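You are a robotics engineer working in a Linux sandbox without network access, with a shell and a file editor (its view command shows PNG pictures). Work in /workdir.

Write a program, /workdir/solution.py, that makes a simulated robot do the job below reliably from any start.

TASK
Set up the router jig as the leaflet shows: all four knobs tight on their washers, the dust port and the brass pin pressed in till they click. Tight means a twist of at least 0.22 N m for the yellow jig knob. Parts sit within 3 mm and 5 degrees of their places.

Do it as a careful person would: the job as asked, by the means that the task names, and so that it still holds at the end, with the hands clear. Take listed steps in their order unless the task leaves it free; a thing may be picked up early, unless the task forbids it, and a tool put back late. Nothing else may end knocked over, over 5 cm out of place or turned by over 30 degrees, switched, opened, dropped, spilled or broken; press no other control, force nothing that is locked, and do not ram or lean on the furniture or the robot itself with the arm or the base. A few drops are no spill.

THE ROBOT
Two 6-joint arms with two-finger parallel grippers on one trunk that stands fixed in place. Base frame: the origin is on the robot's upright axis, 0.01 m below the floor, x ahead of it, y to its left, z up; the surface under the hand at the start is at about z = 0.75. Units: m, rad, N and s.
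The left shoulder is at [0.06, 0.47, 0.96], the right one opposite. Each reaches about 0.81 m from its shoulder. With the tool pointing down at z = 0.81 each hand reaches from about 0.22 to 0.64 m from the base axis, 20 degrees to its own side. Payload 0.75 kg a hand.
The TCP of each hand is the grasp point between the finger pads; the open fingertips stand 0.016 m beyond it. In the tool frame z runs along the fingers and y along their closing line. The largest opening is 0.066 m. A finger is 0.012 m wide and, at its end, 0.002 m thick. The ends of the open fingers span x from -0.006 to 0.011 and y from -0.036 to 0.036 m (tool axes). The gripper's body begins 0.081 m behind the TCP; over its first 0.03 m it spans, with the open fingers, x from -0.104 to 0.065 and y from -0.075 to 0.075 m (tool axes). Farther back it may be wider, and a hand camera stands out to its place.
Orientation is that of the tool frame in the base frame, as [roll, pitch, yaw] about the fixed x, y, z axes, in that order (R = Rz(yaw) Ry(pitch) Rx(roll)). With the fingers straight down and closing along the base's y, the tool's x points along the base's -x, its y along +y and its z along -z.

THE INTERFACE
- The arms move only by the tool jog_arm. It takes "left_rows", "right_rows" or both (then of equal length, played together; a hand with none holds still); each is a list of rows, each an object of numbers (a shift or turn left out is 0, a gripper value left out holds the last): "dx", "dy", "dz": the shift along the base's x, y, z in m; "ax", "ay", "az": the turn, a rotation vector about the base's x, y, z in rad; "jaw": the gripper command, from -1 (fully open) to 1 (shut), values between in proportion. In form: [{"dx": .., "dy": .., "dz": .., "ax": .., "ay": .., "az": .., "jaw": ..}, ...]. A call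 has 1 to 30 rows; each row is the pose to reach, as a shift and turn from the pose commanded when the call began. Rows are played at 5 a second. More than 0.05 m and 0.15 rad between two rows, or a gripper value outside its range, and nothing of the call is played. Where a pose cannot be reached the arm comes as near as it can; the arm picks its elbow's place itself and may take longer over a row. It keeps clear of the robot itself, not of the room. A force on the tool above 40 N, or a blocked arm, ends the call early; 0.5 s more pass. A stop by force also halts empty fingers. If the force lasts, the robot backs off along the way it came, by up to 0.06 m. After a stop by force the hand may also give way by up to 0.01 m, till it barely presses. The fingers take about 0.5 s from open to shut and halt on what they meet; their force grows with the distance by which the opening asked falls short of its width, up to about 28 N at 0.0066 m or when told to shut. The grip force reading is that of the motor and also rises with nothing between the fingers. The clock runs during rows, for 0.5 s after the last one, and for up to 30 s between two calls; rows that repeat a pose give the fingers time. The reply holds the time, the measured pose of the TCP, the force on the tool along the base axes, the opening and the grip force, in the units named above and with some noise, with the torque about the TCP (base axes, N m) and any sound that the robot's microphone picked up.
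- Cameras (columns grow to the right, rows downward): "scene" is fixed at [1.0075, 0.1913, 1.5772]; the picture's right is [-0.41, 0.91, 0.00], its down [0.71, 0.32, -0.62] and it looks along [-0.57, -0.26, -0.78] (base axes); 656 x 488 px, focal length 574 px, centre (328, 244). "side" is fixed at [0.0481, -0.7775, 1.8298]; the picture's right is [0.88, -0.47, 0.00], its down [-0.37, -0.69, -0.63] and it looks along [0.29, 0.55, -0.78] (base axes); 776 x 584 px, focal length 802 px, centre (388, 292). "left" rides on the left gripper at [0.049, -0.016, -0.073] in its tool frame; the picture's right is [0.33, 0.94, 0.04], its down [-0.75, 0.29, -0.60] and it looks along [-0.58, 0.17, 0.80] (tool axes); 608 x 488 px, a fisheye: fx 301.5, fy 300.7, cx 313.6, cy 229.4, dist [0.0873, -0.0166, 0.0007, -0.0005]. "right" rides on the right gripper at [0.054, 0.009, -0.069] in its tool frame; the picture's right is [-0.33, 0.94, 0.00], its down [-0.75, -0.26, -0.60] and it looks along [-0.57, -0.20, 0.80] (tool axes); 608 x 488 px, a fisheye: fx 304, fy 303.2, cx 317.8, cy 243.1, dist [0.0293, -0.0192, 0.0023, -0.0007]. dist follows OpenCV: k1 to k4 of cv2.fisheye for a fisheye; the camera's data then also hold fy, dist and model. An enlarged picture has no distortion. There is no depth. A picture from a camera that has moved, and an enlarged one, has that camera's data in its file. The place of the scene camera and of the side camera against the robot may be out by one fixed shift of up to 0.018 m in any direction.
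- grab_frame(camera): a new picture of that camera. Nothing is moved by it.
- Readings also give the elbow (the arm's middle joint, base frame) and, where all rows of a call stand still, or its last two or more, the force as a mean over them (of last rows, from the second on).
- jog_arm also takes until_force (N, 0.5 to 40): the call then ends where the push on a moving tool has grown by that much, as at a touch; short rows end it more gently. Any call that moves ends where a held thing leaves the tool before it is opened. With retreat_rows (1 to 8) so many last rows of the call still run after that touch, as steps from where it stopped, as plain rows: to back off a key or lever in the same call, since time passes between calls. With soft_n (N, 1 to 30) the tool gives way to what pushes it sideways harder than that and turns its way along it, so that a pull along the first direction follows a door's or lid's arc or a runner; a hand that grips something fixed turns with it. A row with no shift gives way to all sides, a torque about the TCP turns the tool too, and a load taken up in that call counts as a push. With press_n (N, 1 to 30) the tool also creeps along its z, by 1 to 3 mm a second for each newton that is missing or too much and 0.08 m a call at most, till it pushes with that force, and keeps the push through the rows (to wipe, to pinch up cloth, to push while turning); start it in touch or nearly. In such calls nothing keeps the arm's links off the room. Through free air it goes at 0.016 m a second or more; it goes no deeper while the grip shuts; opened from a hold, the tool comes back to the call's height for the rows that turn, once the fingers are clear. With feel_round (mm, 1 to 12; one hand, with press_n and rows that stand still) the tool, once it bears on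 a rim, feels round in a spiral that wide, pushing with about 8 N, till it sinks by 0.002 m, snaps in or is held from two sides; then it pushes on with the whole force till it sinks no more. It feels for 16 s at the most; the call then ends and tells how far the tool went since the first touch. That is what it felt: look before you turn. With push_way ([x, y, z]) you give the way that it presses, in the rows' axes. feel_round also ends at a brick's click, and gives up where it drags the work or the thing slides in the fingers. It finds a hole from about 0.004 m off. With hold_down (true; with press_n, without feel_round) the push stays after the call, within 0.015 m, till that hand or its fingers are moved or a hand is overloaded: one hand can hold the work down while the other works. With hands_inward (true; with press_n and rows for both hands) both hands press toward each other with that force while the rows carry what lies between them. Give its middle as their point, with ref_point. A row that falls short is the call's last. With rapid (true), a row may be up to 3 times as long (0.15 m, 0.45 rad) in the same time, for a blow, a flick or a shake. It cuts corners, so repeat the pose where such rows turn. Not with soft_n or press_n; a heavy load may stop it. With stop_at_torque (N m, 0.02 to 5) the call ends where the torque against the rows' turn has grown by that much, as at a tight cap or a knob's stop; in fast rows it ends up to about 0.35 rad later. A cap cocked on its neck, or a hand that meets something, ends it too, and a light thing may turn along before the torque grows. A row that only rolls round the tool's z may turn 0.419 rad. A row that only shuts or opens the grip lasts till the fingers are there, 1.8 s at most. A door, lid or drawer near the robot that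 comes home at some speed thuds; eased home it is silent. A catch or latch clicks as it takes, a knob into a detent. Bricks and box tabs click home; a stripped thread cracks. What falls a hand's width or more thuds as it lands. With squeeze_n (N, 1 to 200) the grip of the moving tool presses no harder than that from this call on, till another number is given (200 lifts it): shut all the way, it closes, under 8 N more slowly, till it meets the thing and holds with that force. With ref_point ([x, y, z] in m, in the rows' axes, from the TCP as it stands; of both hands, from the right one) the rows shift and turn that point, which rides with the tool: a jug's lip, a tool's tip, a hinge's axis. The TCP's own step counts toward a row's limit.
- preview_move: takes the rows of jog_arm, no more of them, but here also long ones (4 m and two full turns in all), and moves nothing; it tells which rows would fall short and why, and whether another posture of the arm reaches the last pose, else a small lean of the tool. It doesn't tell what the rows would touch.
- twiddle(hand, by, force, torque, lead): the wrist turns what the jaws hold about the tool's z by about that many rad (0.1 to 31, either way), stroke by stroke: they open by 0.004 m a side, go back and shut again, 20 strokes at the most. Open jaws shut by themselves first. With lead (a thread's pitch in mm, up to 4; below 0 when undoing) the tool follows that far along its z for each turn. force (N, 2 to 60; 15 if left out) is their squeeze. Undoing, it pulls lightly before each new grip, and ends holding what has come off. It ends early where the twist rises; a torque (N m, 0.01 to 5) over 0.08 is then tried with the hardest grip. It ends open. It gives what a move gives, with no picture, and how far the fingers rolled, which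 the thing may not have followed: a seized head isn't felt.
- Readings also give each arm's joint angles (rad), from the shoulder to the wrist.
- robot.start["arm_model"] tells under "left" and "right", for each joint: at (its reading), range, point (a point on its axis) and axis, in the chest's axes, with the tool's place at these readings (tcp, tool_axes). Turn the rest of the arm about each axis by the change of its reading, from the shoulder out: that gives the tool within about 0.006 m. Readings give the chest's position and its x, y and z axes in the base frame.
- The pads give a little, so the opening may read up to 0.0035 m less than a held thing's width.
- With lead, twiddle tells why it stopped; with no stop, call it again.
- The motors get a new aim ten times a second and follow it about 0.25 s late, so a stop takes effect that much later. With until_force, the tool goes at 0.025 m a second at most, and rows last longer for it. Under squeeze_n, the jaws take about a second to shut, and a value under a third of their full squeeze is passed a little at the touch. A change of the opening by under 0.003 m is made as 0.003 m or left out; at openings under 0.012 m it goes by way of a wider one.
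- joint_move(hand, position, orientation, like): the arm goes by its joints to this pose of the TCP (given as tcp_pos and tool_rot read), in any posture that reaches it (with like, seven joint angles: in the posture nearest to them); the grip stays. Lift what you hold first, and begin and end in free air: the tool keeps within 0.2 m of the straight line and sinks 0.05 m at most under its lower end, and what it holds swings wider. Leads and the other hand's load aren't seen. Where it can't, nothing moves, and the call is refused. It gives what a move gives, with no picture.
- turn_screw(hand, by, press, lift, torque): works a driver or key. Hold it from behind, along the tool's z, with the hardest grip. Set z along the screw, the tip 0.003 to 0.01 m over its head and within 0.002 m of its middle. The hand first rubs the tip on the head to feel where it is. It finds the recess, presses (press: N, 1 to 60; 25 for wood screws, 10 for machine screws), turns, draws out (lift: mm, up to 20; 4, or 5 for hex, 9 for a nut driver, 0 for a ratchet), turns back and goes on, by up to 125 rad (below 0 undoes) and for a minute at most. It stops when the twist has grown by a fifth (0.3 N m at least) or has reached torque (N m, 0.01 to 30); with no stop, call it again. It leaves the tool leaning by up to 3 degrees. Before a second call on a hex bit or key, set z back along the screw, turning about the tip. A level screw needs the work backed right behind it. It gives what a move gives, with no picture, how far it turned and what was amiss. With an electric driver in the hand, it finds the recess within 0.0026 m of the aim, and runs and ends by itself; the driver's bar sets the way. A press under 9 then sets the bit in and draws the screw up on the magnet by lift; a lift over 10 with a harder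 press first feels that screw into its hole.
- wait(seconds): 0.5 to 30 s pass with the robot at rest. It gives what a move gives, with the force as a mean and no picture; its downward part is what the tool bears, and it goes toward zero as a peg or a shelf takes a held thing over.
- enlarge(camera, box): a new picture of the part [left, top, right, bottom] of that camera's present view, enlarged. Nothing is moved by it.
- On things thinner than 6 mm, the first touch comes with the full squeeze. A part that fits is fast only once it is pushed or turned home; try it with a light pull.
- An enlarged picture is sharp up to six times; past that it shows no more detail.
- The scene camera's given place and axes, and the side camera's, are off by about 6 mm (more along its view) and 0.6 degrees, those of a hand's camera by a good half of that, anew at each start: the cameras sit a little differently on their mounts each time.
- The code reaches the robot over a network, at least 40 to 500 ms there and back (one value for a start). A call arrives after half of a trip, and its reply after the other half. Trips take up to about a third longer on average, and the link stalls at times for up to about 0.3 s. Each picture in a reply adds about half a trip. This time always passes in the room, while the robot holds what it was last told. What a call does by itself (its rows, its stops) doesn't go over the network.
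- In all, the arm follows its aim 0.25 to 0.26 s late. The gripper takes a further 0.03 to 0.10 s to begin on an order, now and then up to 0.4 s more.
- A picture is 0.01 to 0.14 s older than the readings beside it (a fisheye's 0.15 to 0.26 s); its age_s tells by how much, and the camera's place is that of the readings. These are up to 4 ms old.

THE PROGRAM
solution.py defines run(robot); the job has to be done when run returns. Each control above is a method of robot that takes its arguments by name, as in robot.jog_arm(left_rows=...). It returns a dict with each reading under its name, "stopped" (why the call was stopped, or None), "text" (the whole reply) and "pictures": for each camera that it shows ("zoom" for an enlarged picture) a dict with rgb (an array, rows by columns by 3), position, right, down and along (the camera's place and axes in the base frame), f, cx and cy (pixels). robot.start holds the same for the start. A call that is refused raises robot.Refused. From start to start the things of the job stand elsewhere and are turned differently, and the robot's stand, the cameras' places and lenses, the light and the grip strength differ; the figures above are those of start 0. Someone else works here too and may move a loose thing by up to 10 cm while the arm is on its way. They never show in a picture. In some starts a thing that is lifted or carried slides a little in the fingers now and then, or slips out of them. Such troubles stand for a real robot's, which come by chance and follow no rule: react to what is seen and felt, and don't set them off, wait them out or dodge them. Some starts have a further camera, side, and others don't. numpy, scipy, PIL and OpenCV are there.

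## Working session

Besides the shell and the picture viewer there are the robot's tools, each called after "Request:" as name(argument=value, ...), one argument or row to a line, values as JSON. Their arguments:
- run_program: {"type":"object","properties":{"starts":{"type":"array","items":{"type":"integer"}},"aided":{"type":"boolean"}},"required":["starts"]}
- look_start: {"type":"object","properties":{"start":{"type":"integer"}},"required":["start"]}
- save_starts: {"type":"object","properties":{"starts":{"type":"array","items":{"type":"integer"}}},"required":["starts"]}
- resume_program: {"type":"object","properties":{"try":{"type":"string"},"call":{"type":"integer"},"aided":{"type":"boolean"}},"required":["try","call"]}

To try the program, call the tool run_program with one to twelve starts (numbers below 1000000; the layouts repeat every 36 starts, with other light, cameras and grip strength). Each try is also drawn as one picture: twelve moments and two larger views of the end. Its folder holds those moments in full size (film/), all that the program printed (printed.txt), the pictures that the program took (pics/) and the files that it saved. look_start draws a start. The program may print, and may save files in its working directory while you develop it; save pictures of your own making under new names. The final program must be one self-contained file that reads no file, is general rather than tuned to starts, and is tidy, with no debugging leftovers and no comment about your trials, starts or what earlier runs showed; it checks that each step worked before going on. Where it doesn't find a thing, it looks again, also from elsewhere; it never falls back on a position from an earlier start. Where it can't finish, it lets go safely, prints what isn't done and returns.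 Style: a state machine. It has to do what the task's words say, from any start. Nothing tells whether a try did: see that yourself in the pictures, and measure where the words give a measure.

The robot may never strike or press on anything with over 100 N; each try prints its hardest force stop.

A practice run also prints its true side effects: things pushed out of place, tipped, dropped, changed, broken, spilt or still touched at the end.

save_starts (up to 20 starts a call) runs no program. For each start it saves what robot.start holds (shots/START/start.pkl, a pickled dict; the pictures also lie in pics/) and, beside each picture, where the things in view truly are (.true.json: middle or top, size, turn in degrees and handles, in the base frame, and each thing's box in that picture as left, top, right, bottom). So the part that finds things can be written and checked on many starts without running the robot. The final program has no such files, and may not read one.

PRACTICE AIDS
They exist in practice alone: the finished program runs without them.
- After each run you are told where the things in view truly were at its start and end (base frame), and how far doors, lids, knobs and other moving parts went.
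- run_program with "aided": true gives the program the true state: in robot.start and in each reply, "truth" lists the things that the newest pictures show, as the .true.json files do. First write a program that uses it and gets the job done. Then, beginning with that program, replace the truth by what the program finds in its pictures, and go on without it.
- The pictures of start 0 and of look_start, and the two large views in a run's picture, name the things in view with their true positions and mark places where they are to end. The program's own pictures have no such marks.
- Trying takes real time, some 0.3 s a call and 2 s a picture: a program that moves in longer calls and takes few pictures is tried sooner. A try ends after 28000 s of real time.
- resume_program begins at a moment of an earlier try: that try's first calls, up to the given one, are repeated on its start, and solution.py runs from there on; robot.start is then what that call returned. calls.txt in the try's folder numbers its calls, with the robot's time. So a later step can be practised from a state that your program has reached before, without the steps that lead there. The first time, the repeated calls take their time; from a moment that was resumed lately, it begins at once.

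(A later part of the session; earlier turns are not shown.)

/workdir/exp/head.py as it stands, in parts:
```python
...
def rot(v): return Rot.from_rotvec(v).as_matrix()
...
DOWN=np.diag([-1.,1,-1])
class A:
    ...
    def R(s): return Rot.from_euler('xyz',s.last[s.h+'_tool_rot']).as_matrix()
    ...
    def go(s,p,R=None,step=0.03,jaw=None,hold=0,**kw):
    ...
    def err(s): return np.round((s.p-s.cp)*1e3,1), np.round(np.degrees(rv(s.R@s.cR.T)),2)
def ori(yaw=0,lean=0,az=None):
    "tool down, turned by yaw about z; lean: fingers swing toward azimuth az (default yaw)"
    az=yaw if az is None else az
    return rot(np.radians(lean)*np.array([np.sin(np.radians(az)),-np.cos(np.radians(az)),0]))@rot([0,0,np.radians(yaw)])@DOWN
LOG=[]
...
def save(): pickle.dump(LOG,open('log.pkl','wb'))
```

View /workdir/tmp/a.png

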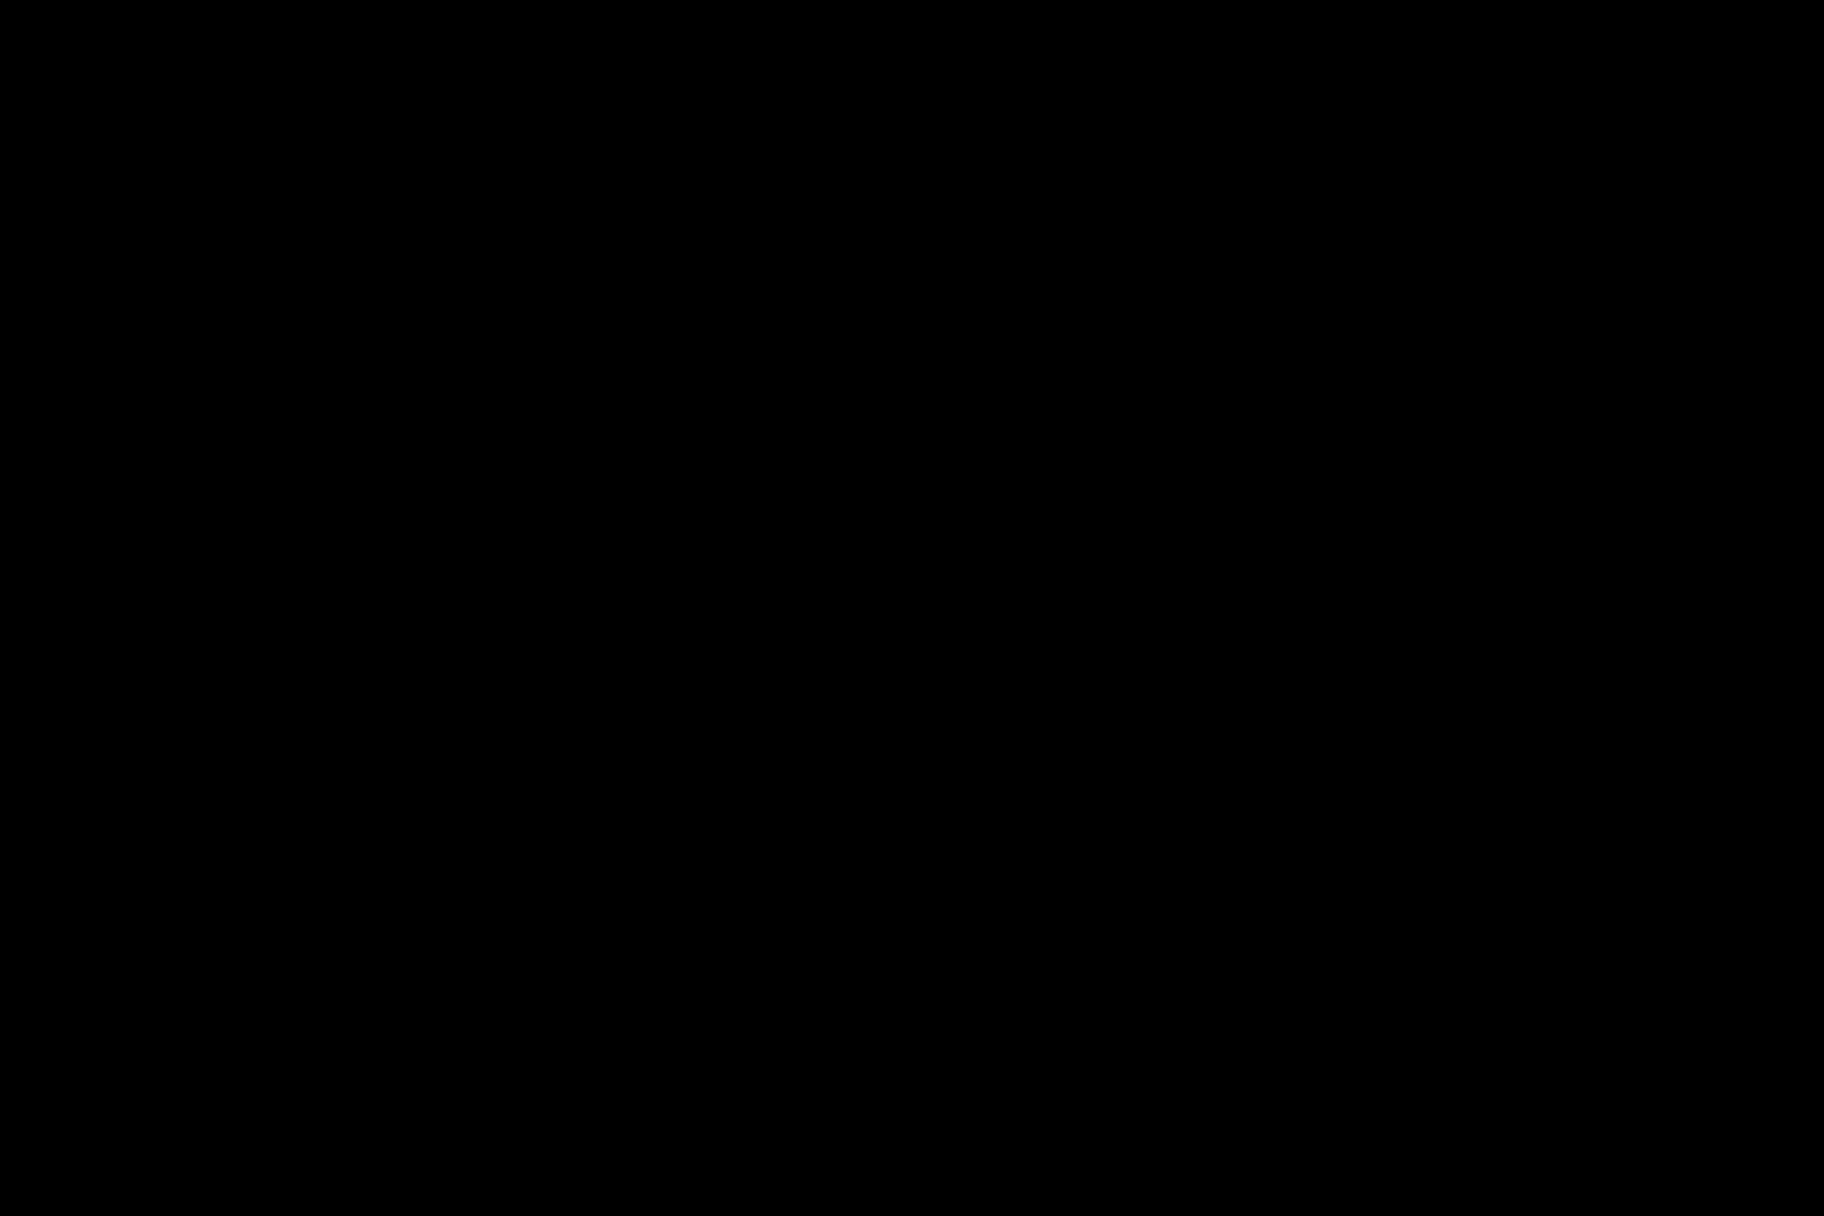

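```bash
cd /workdir; cat > exp/m.py <<'E'
import sys
from PIL import Image, ImageDraw
def montage(fs,out='/workdir/tmp/a.png',cols=3,size=500):
    ims=[Image.open(f).convert('RGB') if isinstance(f,str) else Image.fromarray(f) for f in fs]
    ims=[im.resize((size,int(im.height*size/im.width)),Image.LANCZOS) for im in ims]
    h=max(im.height for im in ims); cols=min(cols,len(ims))
    W=Image.new('RGB',(size*cols,h*((len(ims)+cols-1)//cols)))
    for i,im in enumerate(ims):
        if isinstance(fs[i],str): ImageDraw.Draw(im).text((3,3),fs[i].split('/')[-1],fill=(255,0,255))
        W.paste(im,((i%cols)*size,(i//cols)*h))
    W.save(out)
if __name__=='__main__': montage(sys.argv[3:],cols=int(sys.argv[1]),size=int(sys.argv[2]))
E
ls runs/004_start0/pics; python3 exp/m.py 3 500 runs/004_start0/pics/1*.png runs/004_start0/pics/099*.png 2>/dev/null || python3 exp/m.py 3 500 runs/004_start0/pics/1*.png
```

```text
000_left.json
000_left.png
000_right.json
000_right.png
000_scene.json
000_scene.png
000_side.json
000_side.png
113_zoom.json
113_zoom.png
114_right.json
114_right.png
115_zoom.json
115_zoom.png
116_zoom.json
116_zoom.png
119_zoom.json
119_zoom.png
```

View /workdir/tmp/a.png

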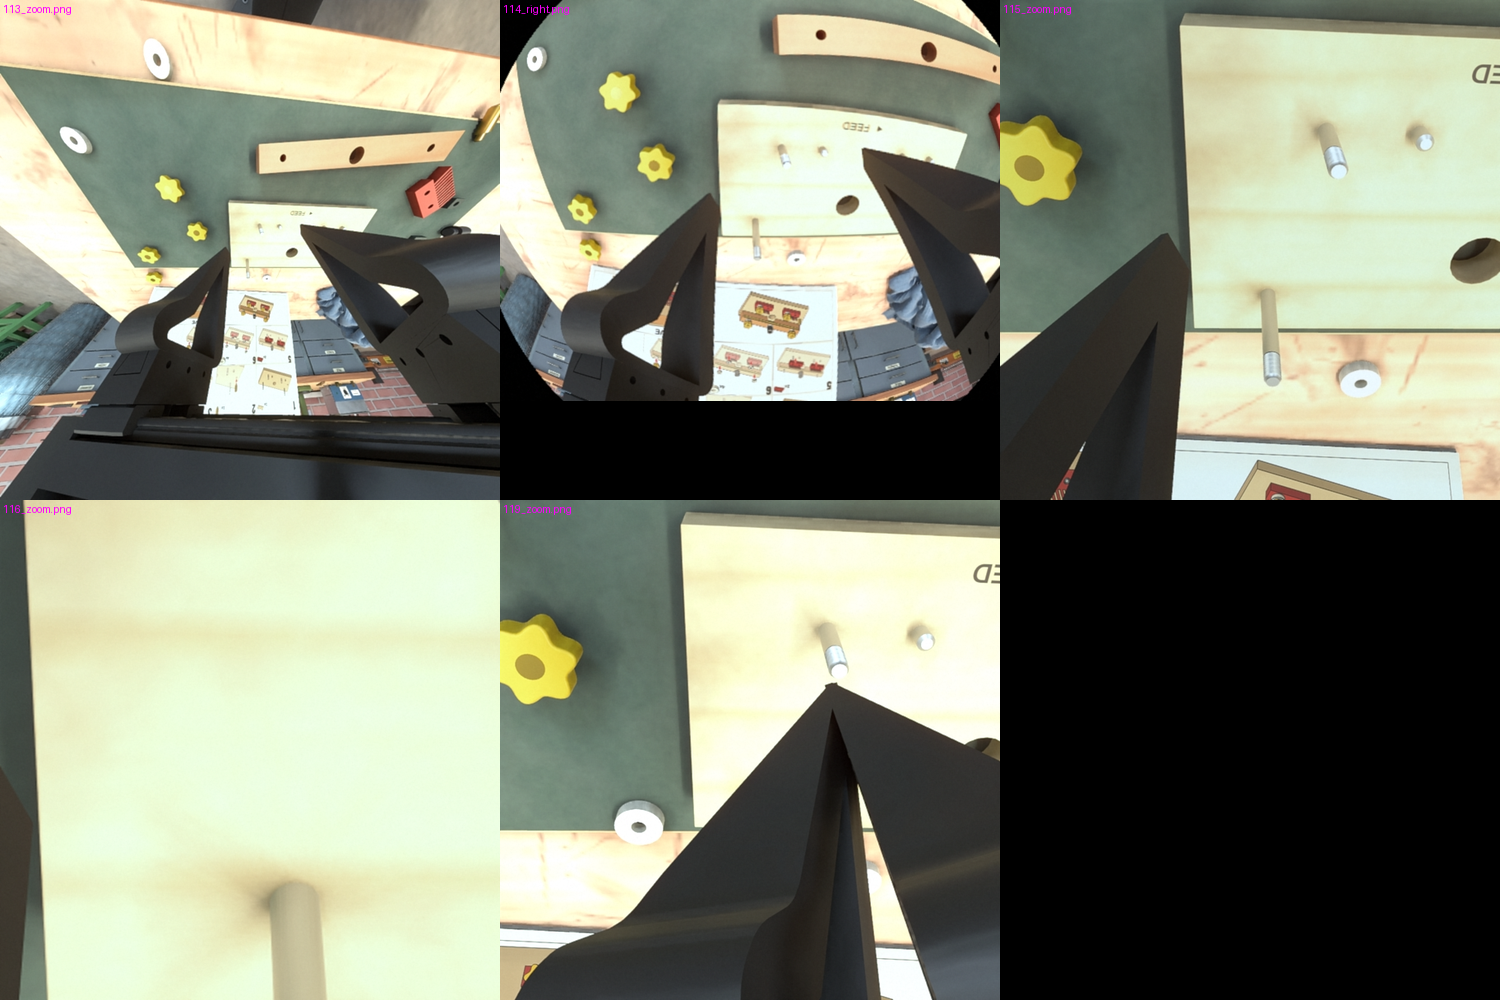

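```bash
cd /workdir; cat >> exp/head.py <<'E'
def cam_of(a):
    p=a.r.start['pictures'][a.h]
    R0=Rot.from_euler('xyz',a.r.start[a.h+'_tool_rot']).as_matrix();p0=np.array(a.r.start[a.h+'_tcp_pos'])
    Rc=np.c_[p['right'],p['down'],p['along']]
    return a.R@R0.T@Rc, a.p+a.R@R0.T@(p['position']-p0), p
def fish(a,P):
    Rc,c,p=cam_of(a); X=(np.atleast_2d(P)-c)@Rc
    r=np.hypot(X[:,0],X[:,1]); th=np.arctan2(r,X[:,2]); k=p['dist']
    td=th*(1+k[0]*th**2+k[1]*th**4+k[2]*th**6+k[3]*th**8)
    return np.c_[p['cx']+p['f']*td*X[:,0]/r, p['cy']+p['fy']*td*X[:,1]/r]
def shot_at(a,P,pad=10,tag=''):
    u=fish(a,P); lo=np.maximum(u.min(0)-pad,[60,0]); hi=np.minimum(u.max(0)+pad,[548,420])
    try: r=a.r.enlarge(camera=a.h,box=[int(lo[0]),int(lo[1]),int(hi[0]),int(hi[1])])
    except a.r.Refused as e: print('refused',e); return
    p=r['pictures']['zoom']
    LOG.append(dict(tag=tag,hand=a.h,pic=p,read={k:v for k,v in a.last.items() if k not in('pictures','text')},truth=r.get('truth'),cp=a.cp.copy(),cR=a.cR.copy(),box=(lo,hi)))
    return p
def truth(robot,name):
    T=pickle.load(open('/workdir/tmp/truth.pkl','rb'))
    s=int(os.getcwd().split('start')[-1].split('_')[0])%36
    return [t for t in T[s] if name in t['name']]
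def corners(t,m=0):
    c=np.array(t['centre']);s=np.array(t['size'])/2+m
    if t['tilt']>45: s=np.array([s[2],s[2],s[0]])
    return c+(np.array([[i,j,k] for i in(-1,1) for j in(-1,1) for k in(-1,1)])*s)@rot([0,0,np.radians(t['yaw'])]).T
def reach(a,p,R): return np.linalg.norm(np.array(p)-0.2*R[:,2]-[0.06,0.47 if a.h=='left' else -0.47,0.96])
E
cat > exp/e2.py <<'E'
def run(robot):
    L=A(robot,'left');R=A(robot,'right')
    rng=np.random.default_rng(1)
    b=truth(robot,'base')[0]; c=np.array(b['centre'])
    for a,o,sg in((R,L,-1),(L,R,1)):
        o.go([0.25,-sg*0.4,1.0],DOWN)
        n=0
        while n<16:
            yaw=-sg*rng.uniform(-40,120); lean=rng.uniform(-15,30); h=rng.uniform(0.12,0.25)
            Rt=ori(yaw,lean,yaw+rng.uniform(-50,50))
            d=Rt@np.array([-0.1,0,1]); p=c+[0,sg*0.05,0]-d/abs(d[2])*h+np.r_[rng.uniform(-.04,.04,2),0]
            if reach(a,p,Rt)>0.59: continue
            a.go(p,Rt,hold=2); shot_at(a,corners(b),tag='base'); n+=1
    # close-ups
    for a,nm,k in((L,'pin',0),(L,'port',0),(L,'comb',1),(R,'knob',2),(R,'washer',3)):
        if a is R: L.go([0.25,0.4,1.0],DOWN)
        t=truth(robot,nm)[k]; c=np.array(t['centre'])
        a.go([a.cp[0],a.cp[1],0.95])
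        for yaw,lean,h in((0,0,0.06),(60,0,0.06),(-60,0,0.06),(0,30,0.06),(-70,30,0.06),(70,25,0.06)):
            if a is L: yaw-=20
            Rt=ori(yaw,lean); d=Rt@np.array([0.1 if lean==0 else -0.1,0,1]); p=c-d/abs(d[2])*(h+(0.03 if nm=='comb' else 0))
            if reach(a,p,Rt)>0.59: continue
            a.go(p,Rt,hold=2); shot_at(a,corners(t,0.004),tag=nm,pad=20)
    t=truth(robot,'fence')[0]; c=np.array(t['centre'])
    R.go([R.cp[0],R.cp[1],0.95])
    for yaw,lean,h in((0,0,0.2),(60,10,0.15),(0,30,0.15),(100,25,0.15),(150,20,0.15)):
        Rt=ori(yaw,lean); d=Rt@np.array([-0.1,0,1]); p=c-d/abs(d[2])*h
        if reach(R,p,Rt)>0.59: continue
        R.go(p,Rt,hold=2); shot_at(R,corners(t,0.004),tag='fence')
    save()
    # push the base
    c=np.array(b['centre']);y=np.radians(b['yaw']);u=np.array([np.cos(y),np.sin(y),0]);u*=np.sign(u[1])
    p=c-u*0.165;p[2]=0.92
    R.go(p,ori(90),jaw=1); p[2]=b['foot_top_z'][0]+0.03
    R.go(p,hold=2);print(R.err(),R.F)
    for i in range(5): R.go(p+u*0.02*(i+1),step=0.005);print(R.err(),R.F,R.last['text'].count('sound'))
    R.go(R.cp+[0,-0.01,0.15])
E
cat exp/head.py exp/e2.py > solution.py
```

```text
(no output)
```

Request:
run_program(
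  starts=[0,11],
  aided=true,
)

```text
start 0: the program ran to its end; ended at 238 s after 148 calls; force stops 1, the hardest at 64 N; side effects: none; picture: runs/005_start0/film.png
truly, at the start (base frame, m): router jig base middle [0.492, -0.027, 0.799], turned -95.0 degrees; beech jig fence middle [0.345, 0.025, 0.778], turned -88.0 degrees; red feather comb middle [0.602, 0.259, 0.767], turned -141.0 degrees; red feather comb middle [0.409, 0.227, 0.767], turned 50.0 degrees; thick nylon washer middle [0.568, -0.207, 0.763], turned -71.0 degrees; thick nylon washer middle [0.255, -0.225, 0.754], turned -123.0 degrees; thick nylon washer middle [0.634, -0.077, 0.754], turned 143.0 degrees; thick nylon washer middle [0.322, -0.361, 0.763], turned 116.0 degrees; yellow jig knob middle [0.514, -0.353, 0.77], turned -177.0 degrees; yellow jig knob middle [0.597, -0.388, 0.76], turned 30.0 degrees; yellow jig knob middle [0.384, -0.254, 0.77], turned -170.0 degrees; yellow jig knob middle [0.461, -0.231, 0.77], turned 97.0 degrees; dust port middle [0.493, 0.358, 0.772], turned 10.0 degrees; brass starting pin middle [0.313, 0.233, 0.765], turned 108.0 degrees; router jig parts board middle [0.441, -0.023, 0.76], turned -95.0 degrees
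truly, at the end (base frame, m): router jig base middle [0.497, 0.054, 0.799], turned -88.0 degrees; beech jig fence middle [0.345, 0.025, 0.778], turned -88.0 degrees; red feather comb middle [0.602, 0.259, 0.767], turned -141.0 degrees; red feather comb middle [0.409, 0.227, 0.767], turned 50.0 degrees; thick nylon washer middle [0.568, -0.206, 0.763], turned -71.0 degrees; thick nylon washer middle [0.255, -0.225, 0.754], turned -123.0 degrees; thick nylon washer middle [0.634, -0.077, 0.754], turned 143.0 degrees; thick nylon washer middle [0.322, -0.361, 0.763], turned 116.0 degrees; yellow jig knob middle [0.514, -0.353, 0.77], turned -177.0 degrees; yellow jig knob middle [0.597, -0.388, 0.76], turned 30.0 degrees; yellow jig knob middle [0.312, -0.264, 0.77], turned -171.0 degrees; yellow jig knob middle [0.461, -0.231, 0.77], turned 97.0 degrees; dust port middle [0.493, 0.358, 0.772], turned 10.0 degrees; brass starting pin middle [0.313, 0.234, 0.765], turned 108.0 degrees; router jig parts board middle [0.441, -0.023, 0.76], turned -95.0 degrees; router jig leaflet middle [0.777, -0.225, 0.884], turned -100.0 degrees
STOP stopped in row 8 (left hand): the force on the tool passed its limit at 64 N (the readings are from after the stop); the commanded pose is now the measured one
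(array([12.1, 19.8,  3.5]), array([ -1.06, -18.92, -33.17])) [1.6 2.  3.6]
(array([15.6,  5.5,  3.4]), array([ -2.2 , -19.05, -33.83])) [-13.  -17.   10.7] 0
(array([20.9,  3.2,  3.9]), array([ -2.01, -19.66, -34.17])) [ -7.8 -15.9   8.6] 0
(array([23.1,  1.9,  4. ]), array([ -2.09, -19.77, -34.4 ])) [ -8.2 -16.7   8.3] 0
(array([24.7, -1.1,  4.3]), array([ -2.27, -19.91, -34.49])) [-10.4 -19.7   9.8] 0
(array([24.8,  1.8,  4.5]), array([ -2.05, -19.97, -34.53])) [ -7.5 -18.5   8.6] 0

start 11: the program ran to its end; ended at 235 s after 142 calls; force stops 2, the hardest at 45 N; side effects: none; picture: runs/005_start11/film.png
truly, at the start (base frame, m): router jig base middle [0.499, -0.01, 0.795], turned -86.0 degrees; beech jig fence middle [0.351, 0.0, 0.774], turned 96.0 degrees; red feather comb middle [0.419, 0.371, 0.763], turned -157.0 degrees; red feather comb middle [0.378, 0.266, 0.763], turned -99.0 degrees; thick nylon washer middle [0.582, -0.303, 0.759], turned 125.0 degrees; thick nylon washer middle [0.29, -0.299, 0.759], turned 94.0 degrees; thick nylon washer middle [0.511, -0.364, 0.759], turned 111.0 degrees; thick nylon washer middle [0.27, 0.102, 0.749], turned 139.0 degrees; yellow jig knob middle [0.548, -0.206, 0.766], turned 135.0 degrees; yellow jig knob middle [0.29, -0.376, 0.766], turned -81.0 degrees; yellow jig knob middle [0.462, -0.238, 0.766], turned -9.0 degrees; yellow jig knob middle [0.29, -0.053, 0.766], turned -6.0 degrees; dust port middle [0.319, 0.318, 0.769], turned 39.0 degrees; brass starting pin middle [0.309, 0.208, 0.761], turned -44.0 degrees; router jig parts board middle [0.44, -0.002, 0.756], turned -91.0 degrees
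truly, at the end (base frame, m): router jig base middle [0.495, 0.057, 0.795], turned -85.0 degrees; beech jig fence middle [0.351, 0.0, 0.774], turned 96.0 degrees; red feather comb middle [0.419, 0.371, 0.763], turned -157.0 degrees; red feather comb middle [0.385, 0.259, 0.763], turned -108.0 degrees; thick nylon washer middle [0.582, -0.303, 0.759], turned 125.0 degrees; thick nylon washer middle [0.29, -0.299, 0.759], turned 94.0 degrees; thick nylon washer middle [0.511, -0.364, 0.759], turned 111.0 degrees; thick nylon washer middle [0.27, 0.102, 0.749], turned 139.0 degrees; yellow jig knob middle [0.548, -0.206, 0.766], turned 135.0 degrees; yellow jig knob middle [0.29, -0.376, 0.766], turned -81.0 degrees; yellow jig knob middle [0.462, -0.238, 0.766], turned -9.0 degrees; yellow jig knob middle [0.29, -0.053, 0.766], turned -6.0 degrees; dust port middle [0.336, 0.455, 0.758], turned 160.0 degrees; brass starting pin middle [0.309, 0.208, 0.761], turned -35.0 degrees; router jig parts board middle [0.44, -0.002, 0.756], turned -91.0 degrees; router jig leaflet middle [0.744, -0.133, 0.869], turned -84.0 degrees
STOP stopped in row 13 (left hand): the force on the tool passed its limit at 45 N (the readings are from after the stop); the commanded pose is now the measured one
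STOP stopped in row 11 (left hand): the force on the tool passed its limit at 45 N (the readings are from after the stop); the commanded pose is now the measured one
(array([0.5, 0.8, 2.6]), array([ 0.23,  1.12, -0.18])) [2.4 1.5 2.1]
(array([-0.6, -3.7, -1.5]), array([-0.11,  1.52, -0.19])) [-11.3  -9.1   2. ] 0
(array([  5.9, -15.1,  -2.5]), array([-1.02,  1.42, -1.  ])) [-11.6 -15.2   1.3] 0
(array([  8.9, -18.9,  -2.5]), array([-1.25,  1.25, -1.23])) [-10.5 -14.9   1. ] 0
(array([ 10.4, -19.8,  -2.4]), array([-1.36,  1.14, -1.29])) [-11.7 -18.9   5.9] 0
(array([ 12. , -19.5,  -2.7]), array([-1.42,  1.03, -1.51])) [-10.  -16.2   0. ] 0
```

```bash
cd /workdir; ls runs
```

```text
003_start0
004_start0
005_start0
005_start11
```

```bash
cd /workdir; python3 - <<'E'
import pickle,sys,numpy as np
sys.path.insert(0,'exp')
from m import montage
for s in (0,11):
    L=pickle.load(open(f'runs/005_start{s}/log.pkl','rb'))
    from scipy.spatial.transform import Rotation as Rot
    print(s,' '.join(f"{i}{l['tag'][0]}{l['hand'][0]}:{np.linalg.norm(np.array(l['read'][l['hand']+'_tcp_pos'])-l['cp'])*1e3:.0f}/{np.degrees((Rot.from_euler('xyz',l['read'][l['hand']+'_tool_rot'])*Rot.from_matrix(l['cR']).inv()).magnitude()):.0f}" for i,l in enumerate(L)))
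L=pickle.load(open(f'runs/005_start0/log.pkl','rb'))
montage([l['pic']['rgb'] for l in L if l['tag'] not in('base',)],cols=7,size=280)
E
```

```text
0 0br:5/1 1br:5/1 2br:2/2 3br:3/0 4br:13/2 5br:3/2 6br:3/1 7br:2/2 8br:9/2 9br:3/1 10br:12/3 11br:3/2 12br:3/1 13br:4/1 14br:18/3 15br:16/2 16bl:6/1 17bl:5/1 18bl:7/2 19bl:12/2 20bl:2/0 21bl:15/3 22bl:3/1 23bl:3/1 24bl:4/0 25bl:2/2 26bl:4/1 27bl:4/0 28bl:1/2 29bl:5/1 30bl:12/3 31bl:3/2 32pl:3/1 33pl:4/1 34pl:7/2 35pl:2/1 36pl:7/2 37pl:50/87 38pl:0/0 39pl:58/45 40pl:50/43 41pl:52/43 42pl:50/42 43pl:45/76 44cl:41/78 45cl:43/79 46cl:40/79 47cl:41/79 48cl:41/79 49cl:45/98 50kr:6/1 51kr:3/1 52kr:5/1 53kr:5/1 54kr:1/1 55kr:3/1 56wr:6/1 57wr:4/1 58wr:2/1 59wr:2/1 60wr:2/1 61wr:25/47 62fr:23/47 63fr:25/38 64fr:29/38
11 0br:6/1 1br:4/0 2br:2/2 3br:3/1 4br:13/1 5br:4/2 6br:3/1 7br:2/2 8br:10/2 9br:3/1 10br:14/2 11br:3/1 12br:2/1 13br:3/0 14br:19/3 15br:17/2 16bl:2/2 17bl:10/1 18bl:3/2 19bl:2/2 20bl:14/3 21bl:2/1 22bl:17/2 23bl:15/3 24bl:3/1 25bl:4/1 26bl:4/1 27bl:2/2 28bl:5/2 29bl:3/1 30bl:2/2 31bl:3/1 32pl:5/1 33pl:6/1 34pl:7/2 35pl:3/1 36pl:8/1 37pl:51/92 38pl:0/0 39pl:22/46 40pl:12/29 41pl:18/31 42pl:15/30 43pl:38/76 44cl:0/0 45cl:36/54 46cl:24/37 47cl:31/38 48cl:27/38 49cl:58/81 50kr:3/1 51kr:3/1 52kr:8/1 53kr:9/2 54kr:2/1 55kr:3/1 56wr:4/1 57wr:21/2 58fr:2/0 59fr:17/2 60fr:3/1 61fr:2/1
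```

View /workdir/tmp/a.png

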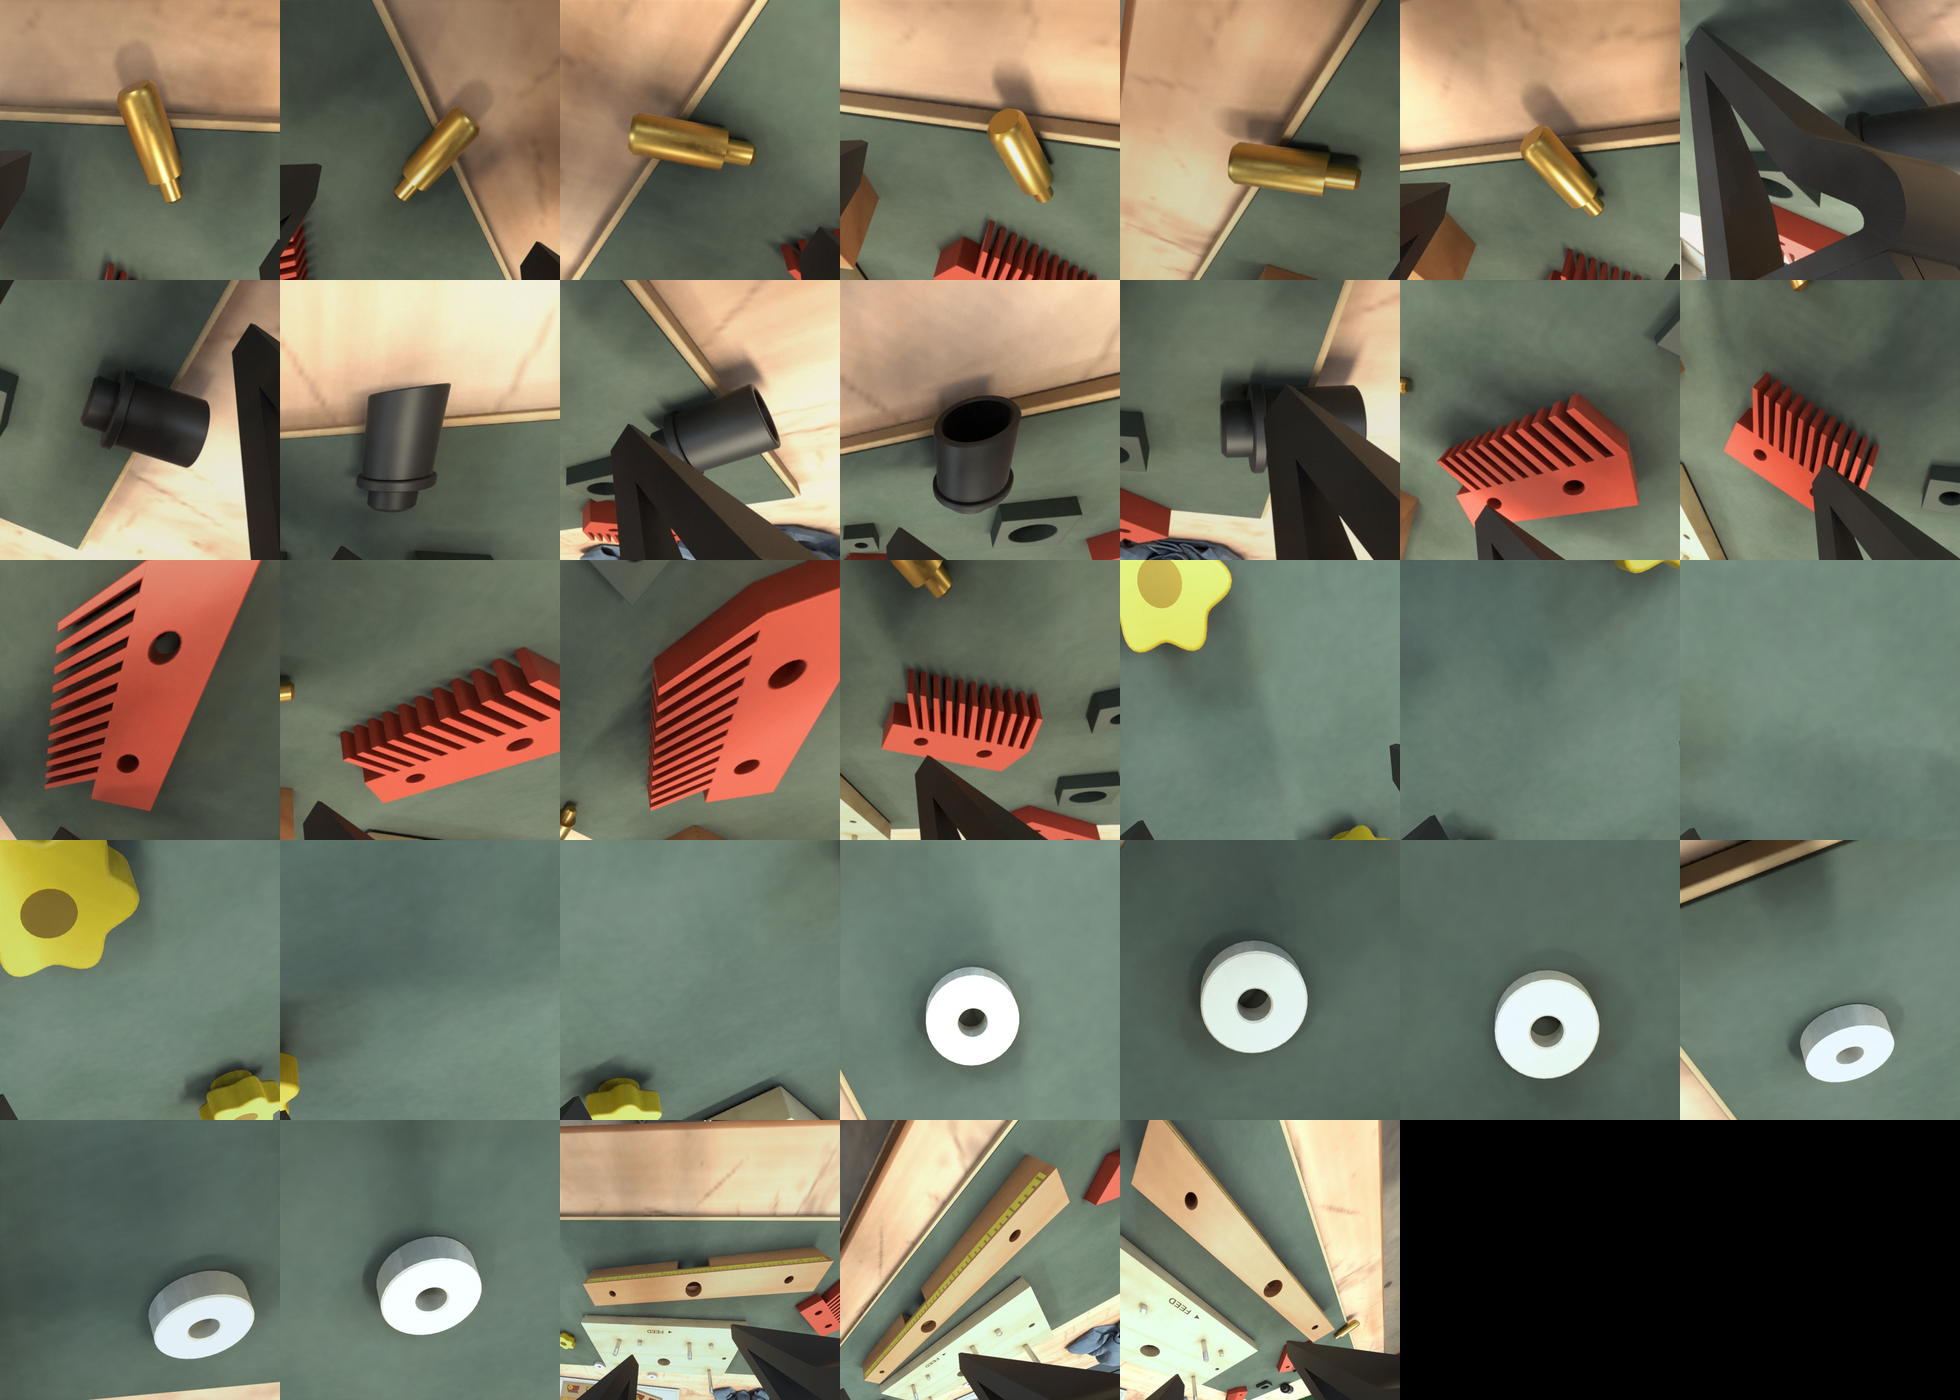

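View /workdir/runs/005_start11/film.png

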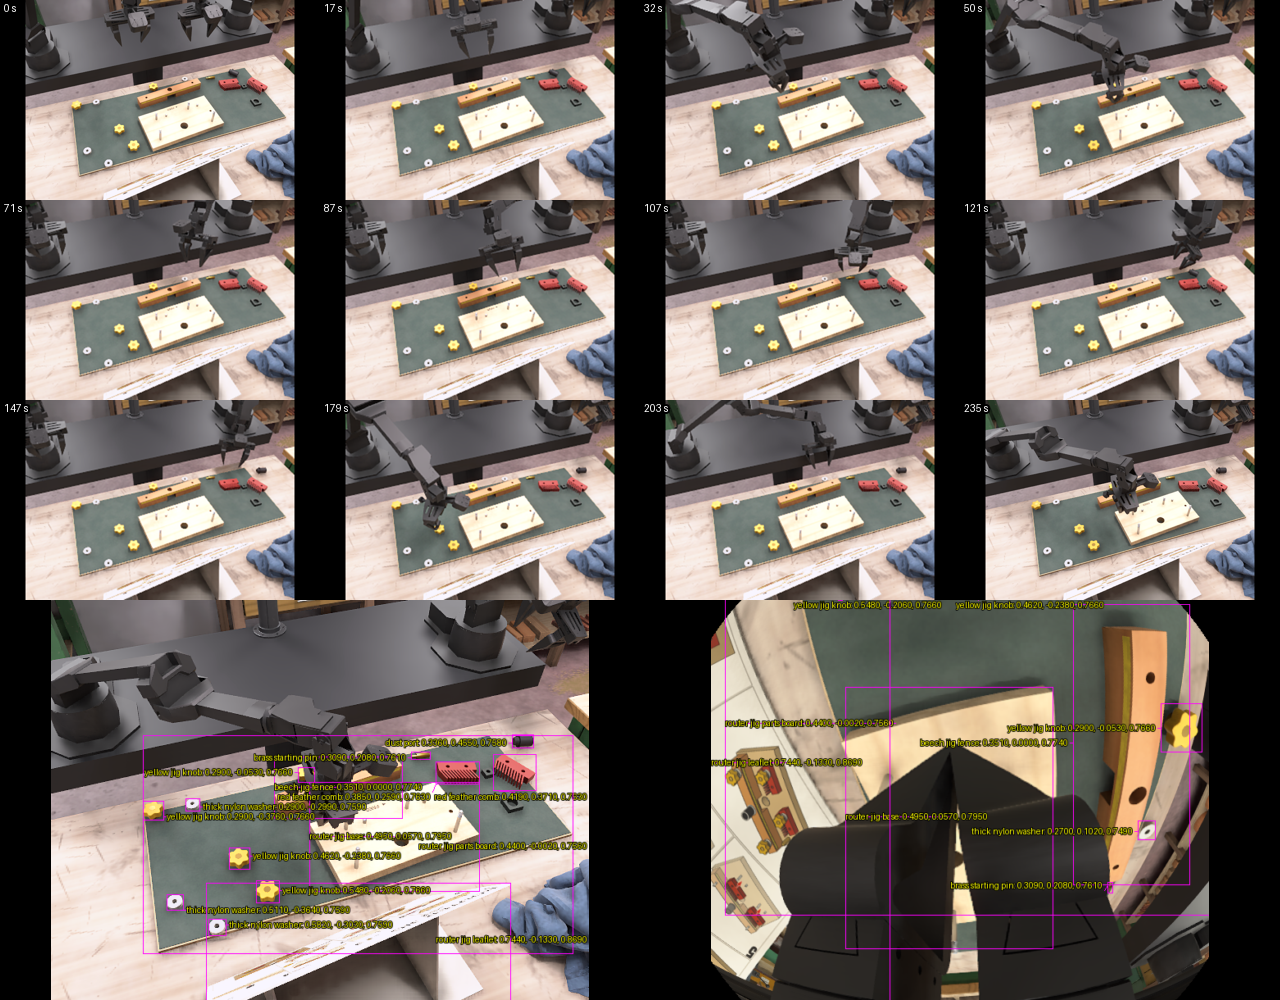

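```bash
cd /workdir
python3 - <<'E'
import numpy as np,cv2,json
c=json.load(open('runs/003_start0/pics/008_zoom.json'))
K=np.array([[c['f'],0,c['cx']],[0,c['f'],c['cy']],[0,0,1]])
img=np.float32([(146,95),(521,250),(424,435),(27,251)]); obj=np.float32([(150,-80),(-150,-80),(-150,80),(150,80)])
H=cv2.getPerspectiveTransform(img,obj)
print(cv2.perspectiveTransform(np.float32([[(189,163),(366,238),(93,245),(385,377),(240,185),(422,261),(251,282),(447,332),(229,282),(441,332)]]),H).round(1))
ok,r,t=cv2.solvePnP(np.c_[obj,np.zeros(4)].astype(float),img.astype(float),K,None)
for P,u in (((93,-37),(188,129)),((113,57),(87,190)),((53,-37),(240,175))):
    zs=np.arange(0,80,.5);pr=cv2.projectPoints(np.c_[np.tile(P,(len(zs),1)),zs].astype(float),r,t,K,None)[0][:,0]
    print(zs[np.argmin(np.linalg.norm(pr-u,axis=1))])
E
python3 - <<'E'
import pickle,sys,numpy as np
sys.path.insert(0,'/workdir/exp')
from m import montage
L=pickle.load(open(f'/workdir/runs/005_start11/log.pkl','rb'))
montage([L[i]['pic']['rgb'] for i in (1,5,20,34,39,45,50,52,55)],cols=3,size=608)
E
```

```text
[[[  89.4  -39.2]
  [ -51.8  -39.3]
  [ 112.3   54.3]
  [-110.5   53.8]
  [  47.4  -38.9]
  [ -93.9  -40. ]
  [   1.1   29.9]
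  [-132.     3.9]
  [  14.3   36.9]
  [-128.5    5.8]]]
38.5
65.0
10.0
```

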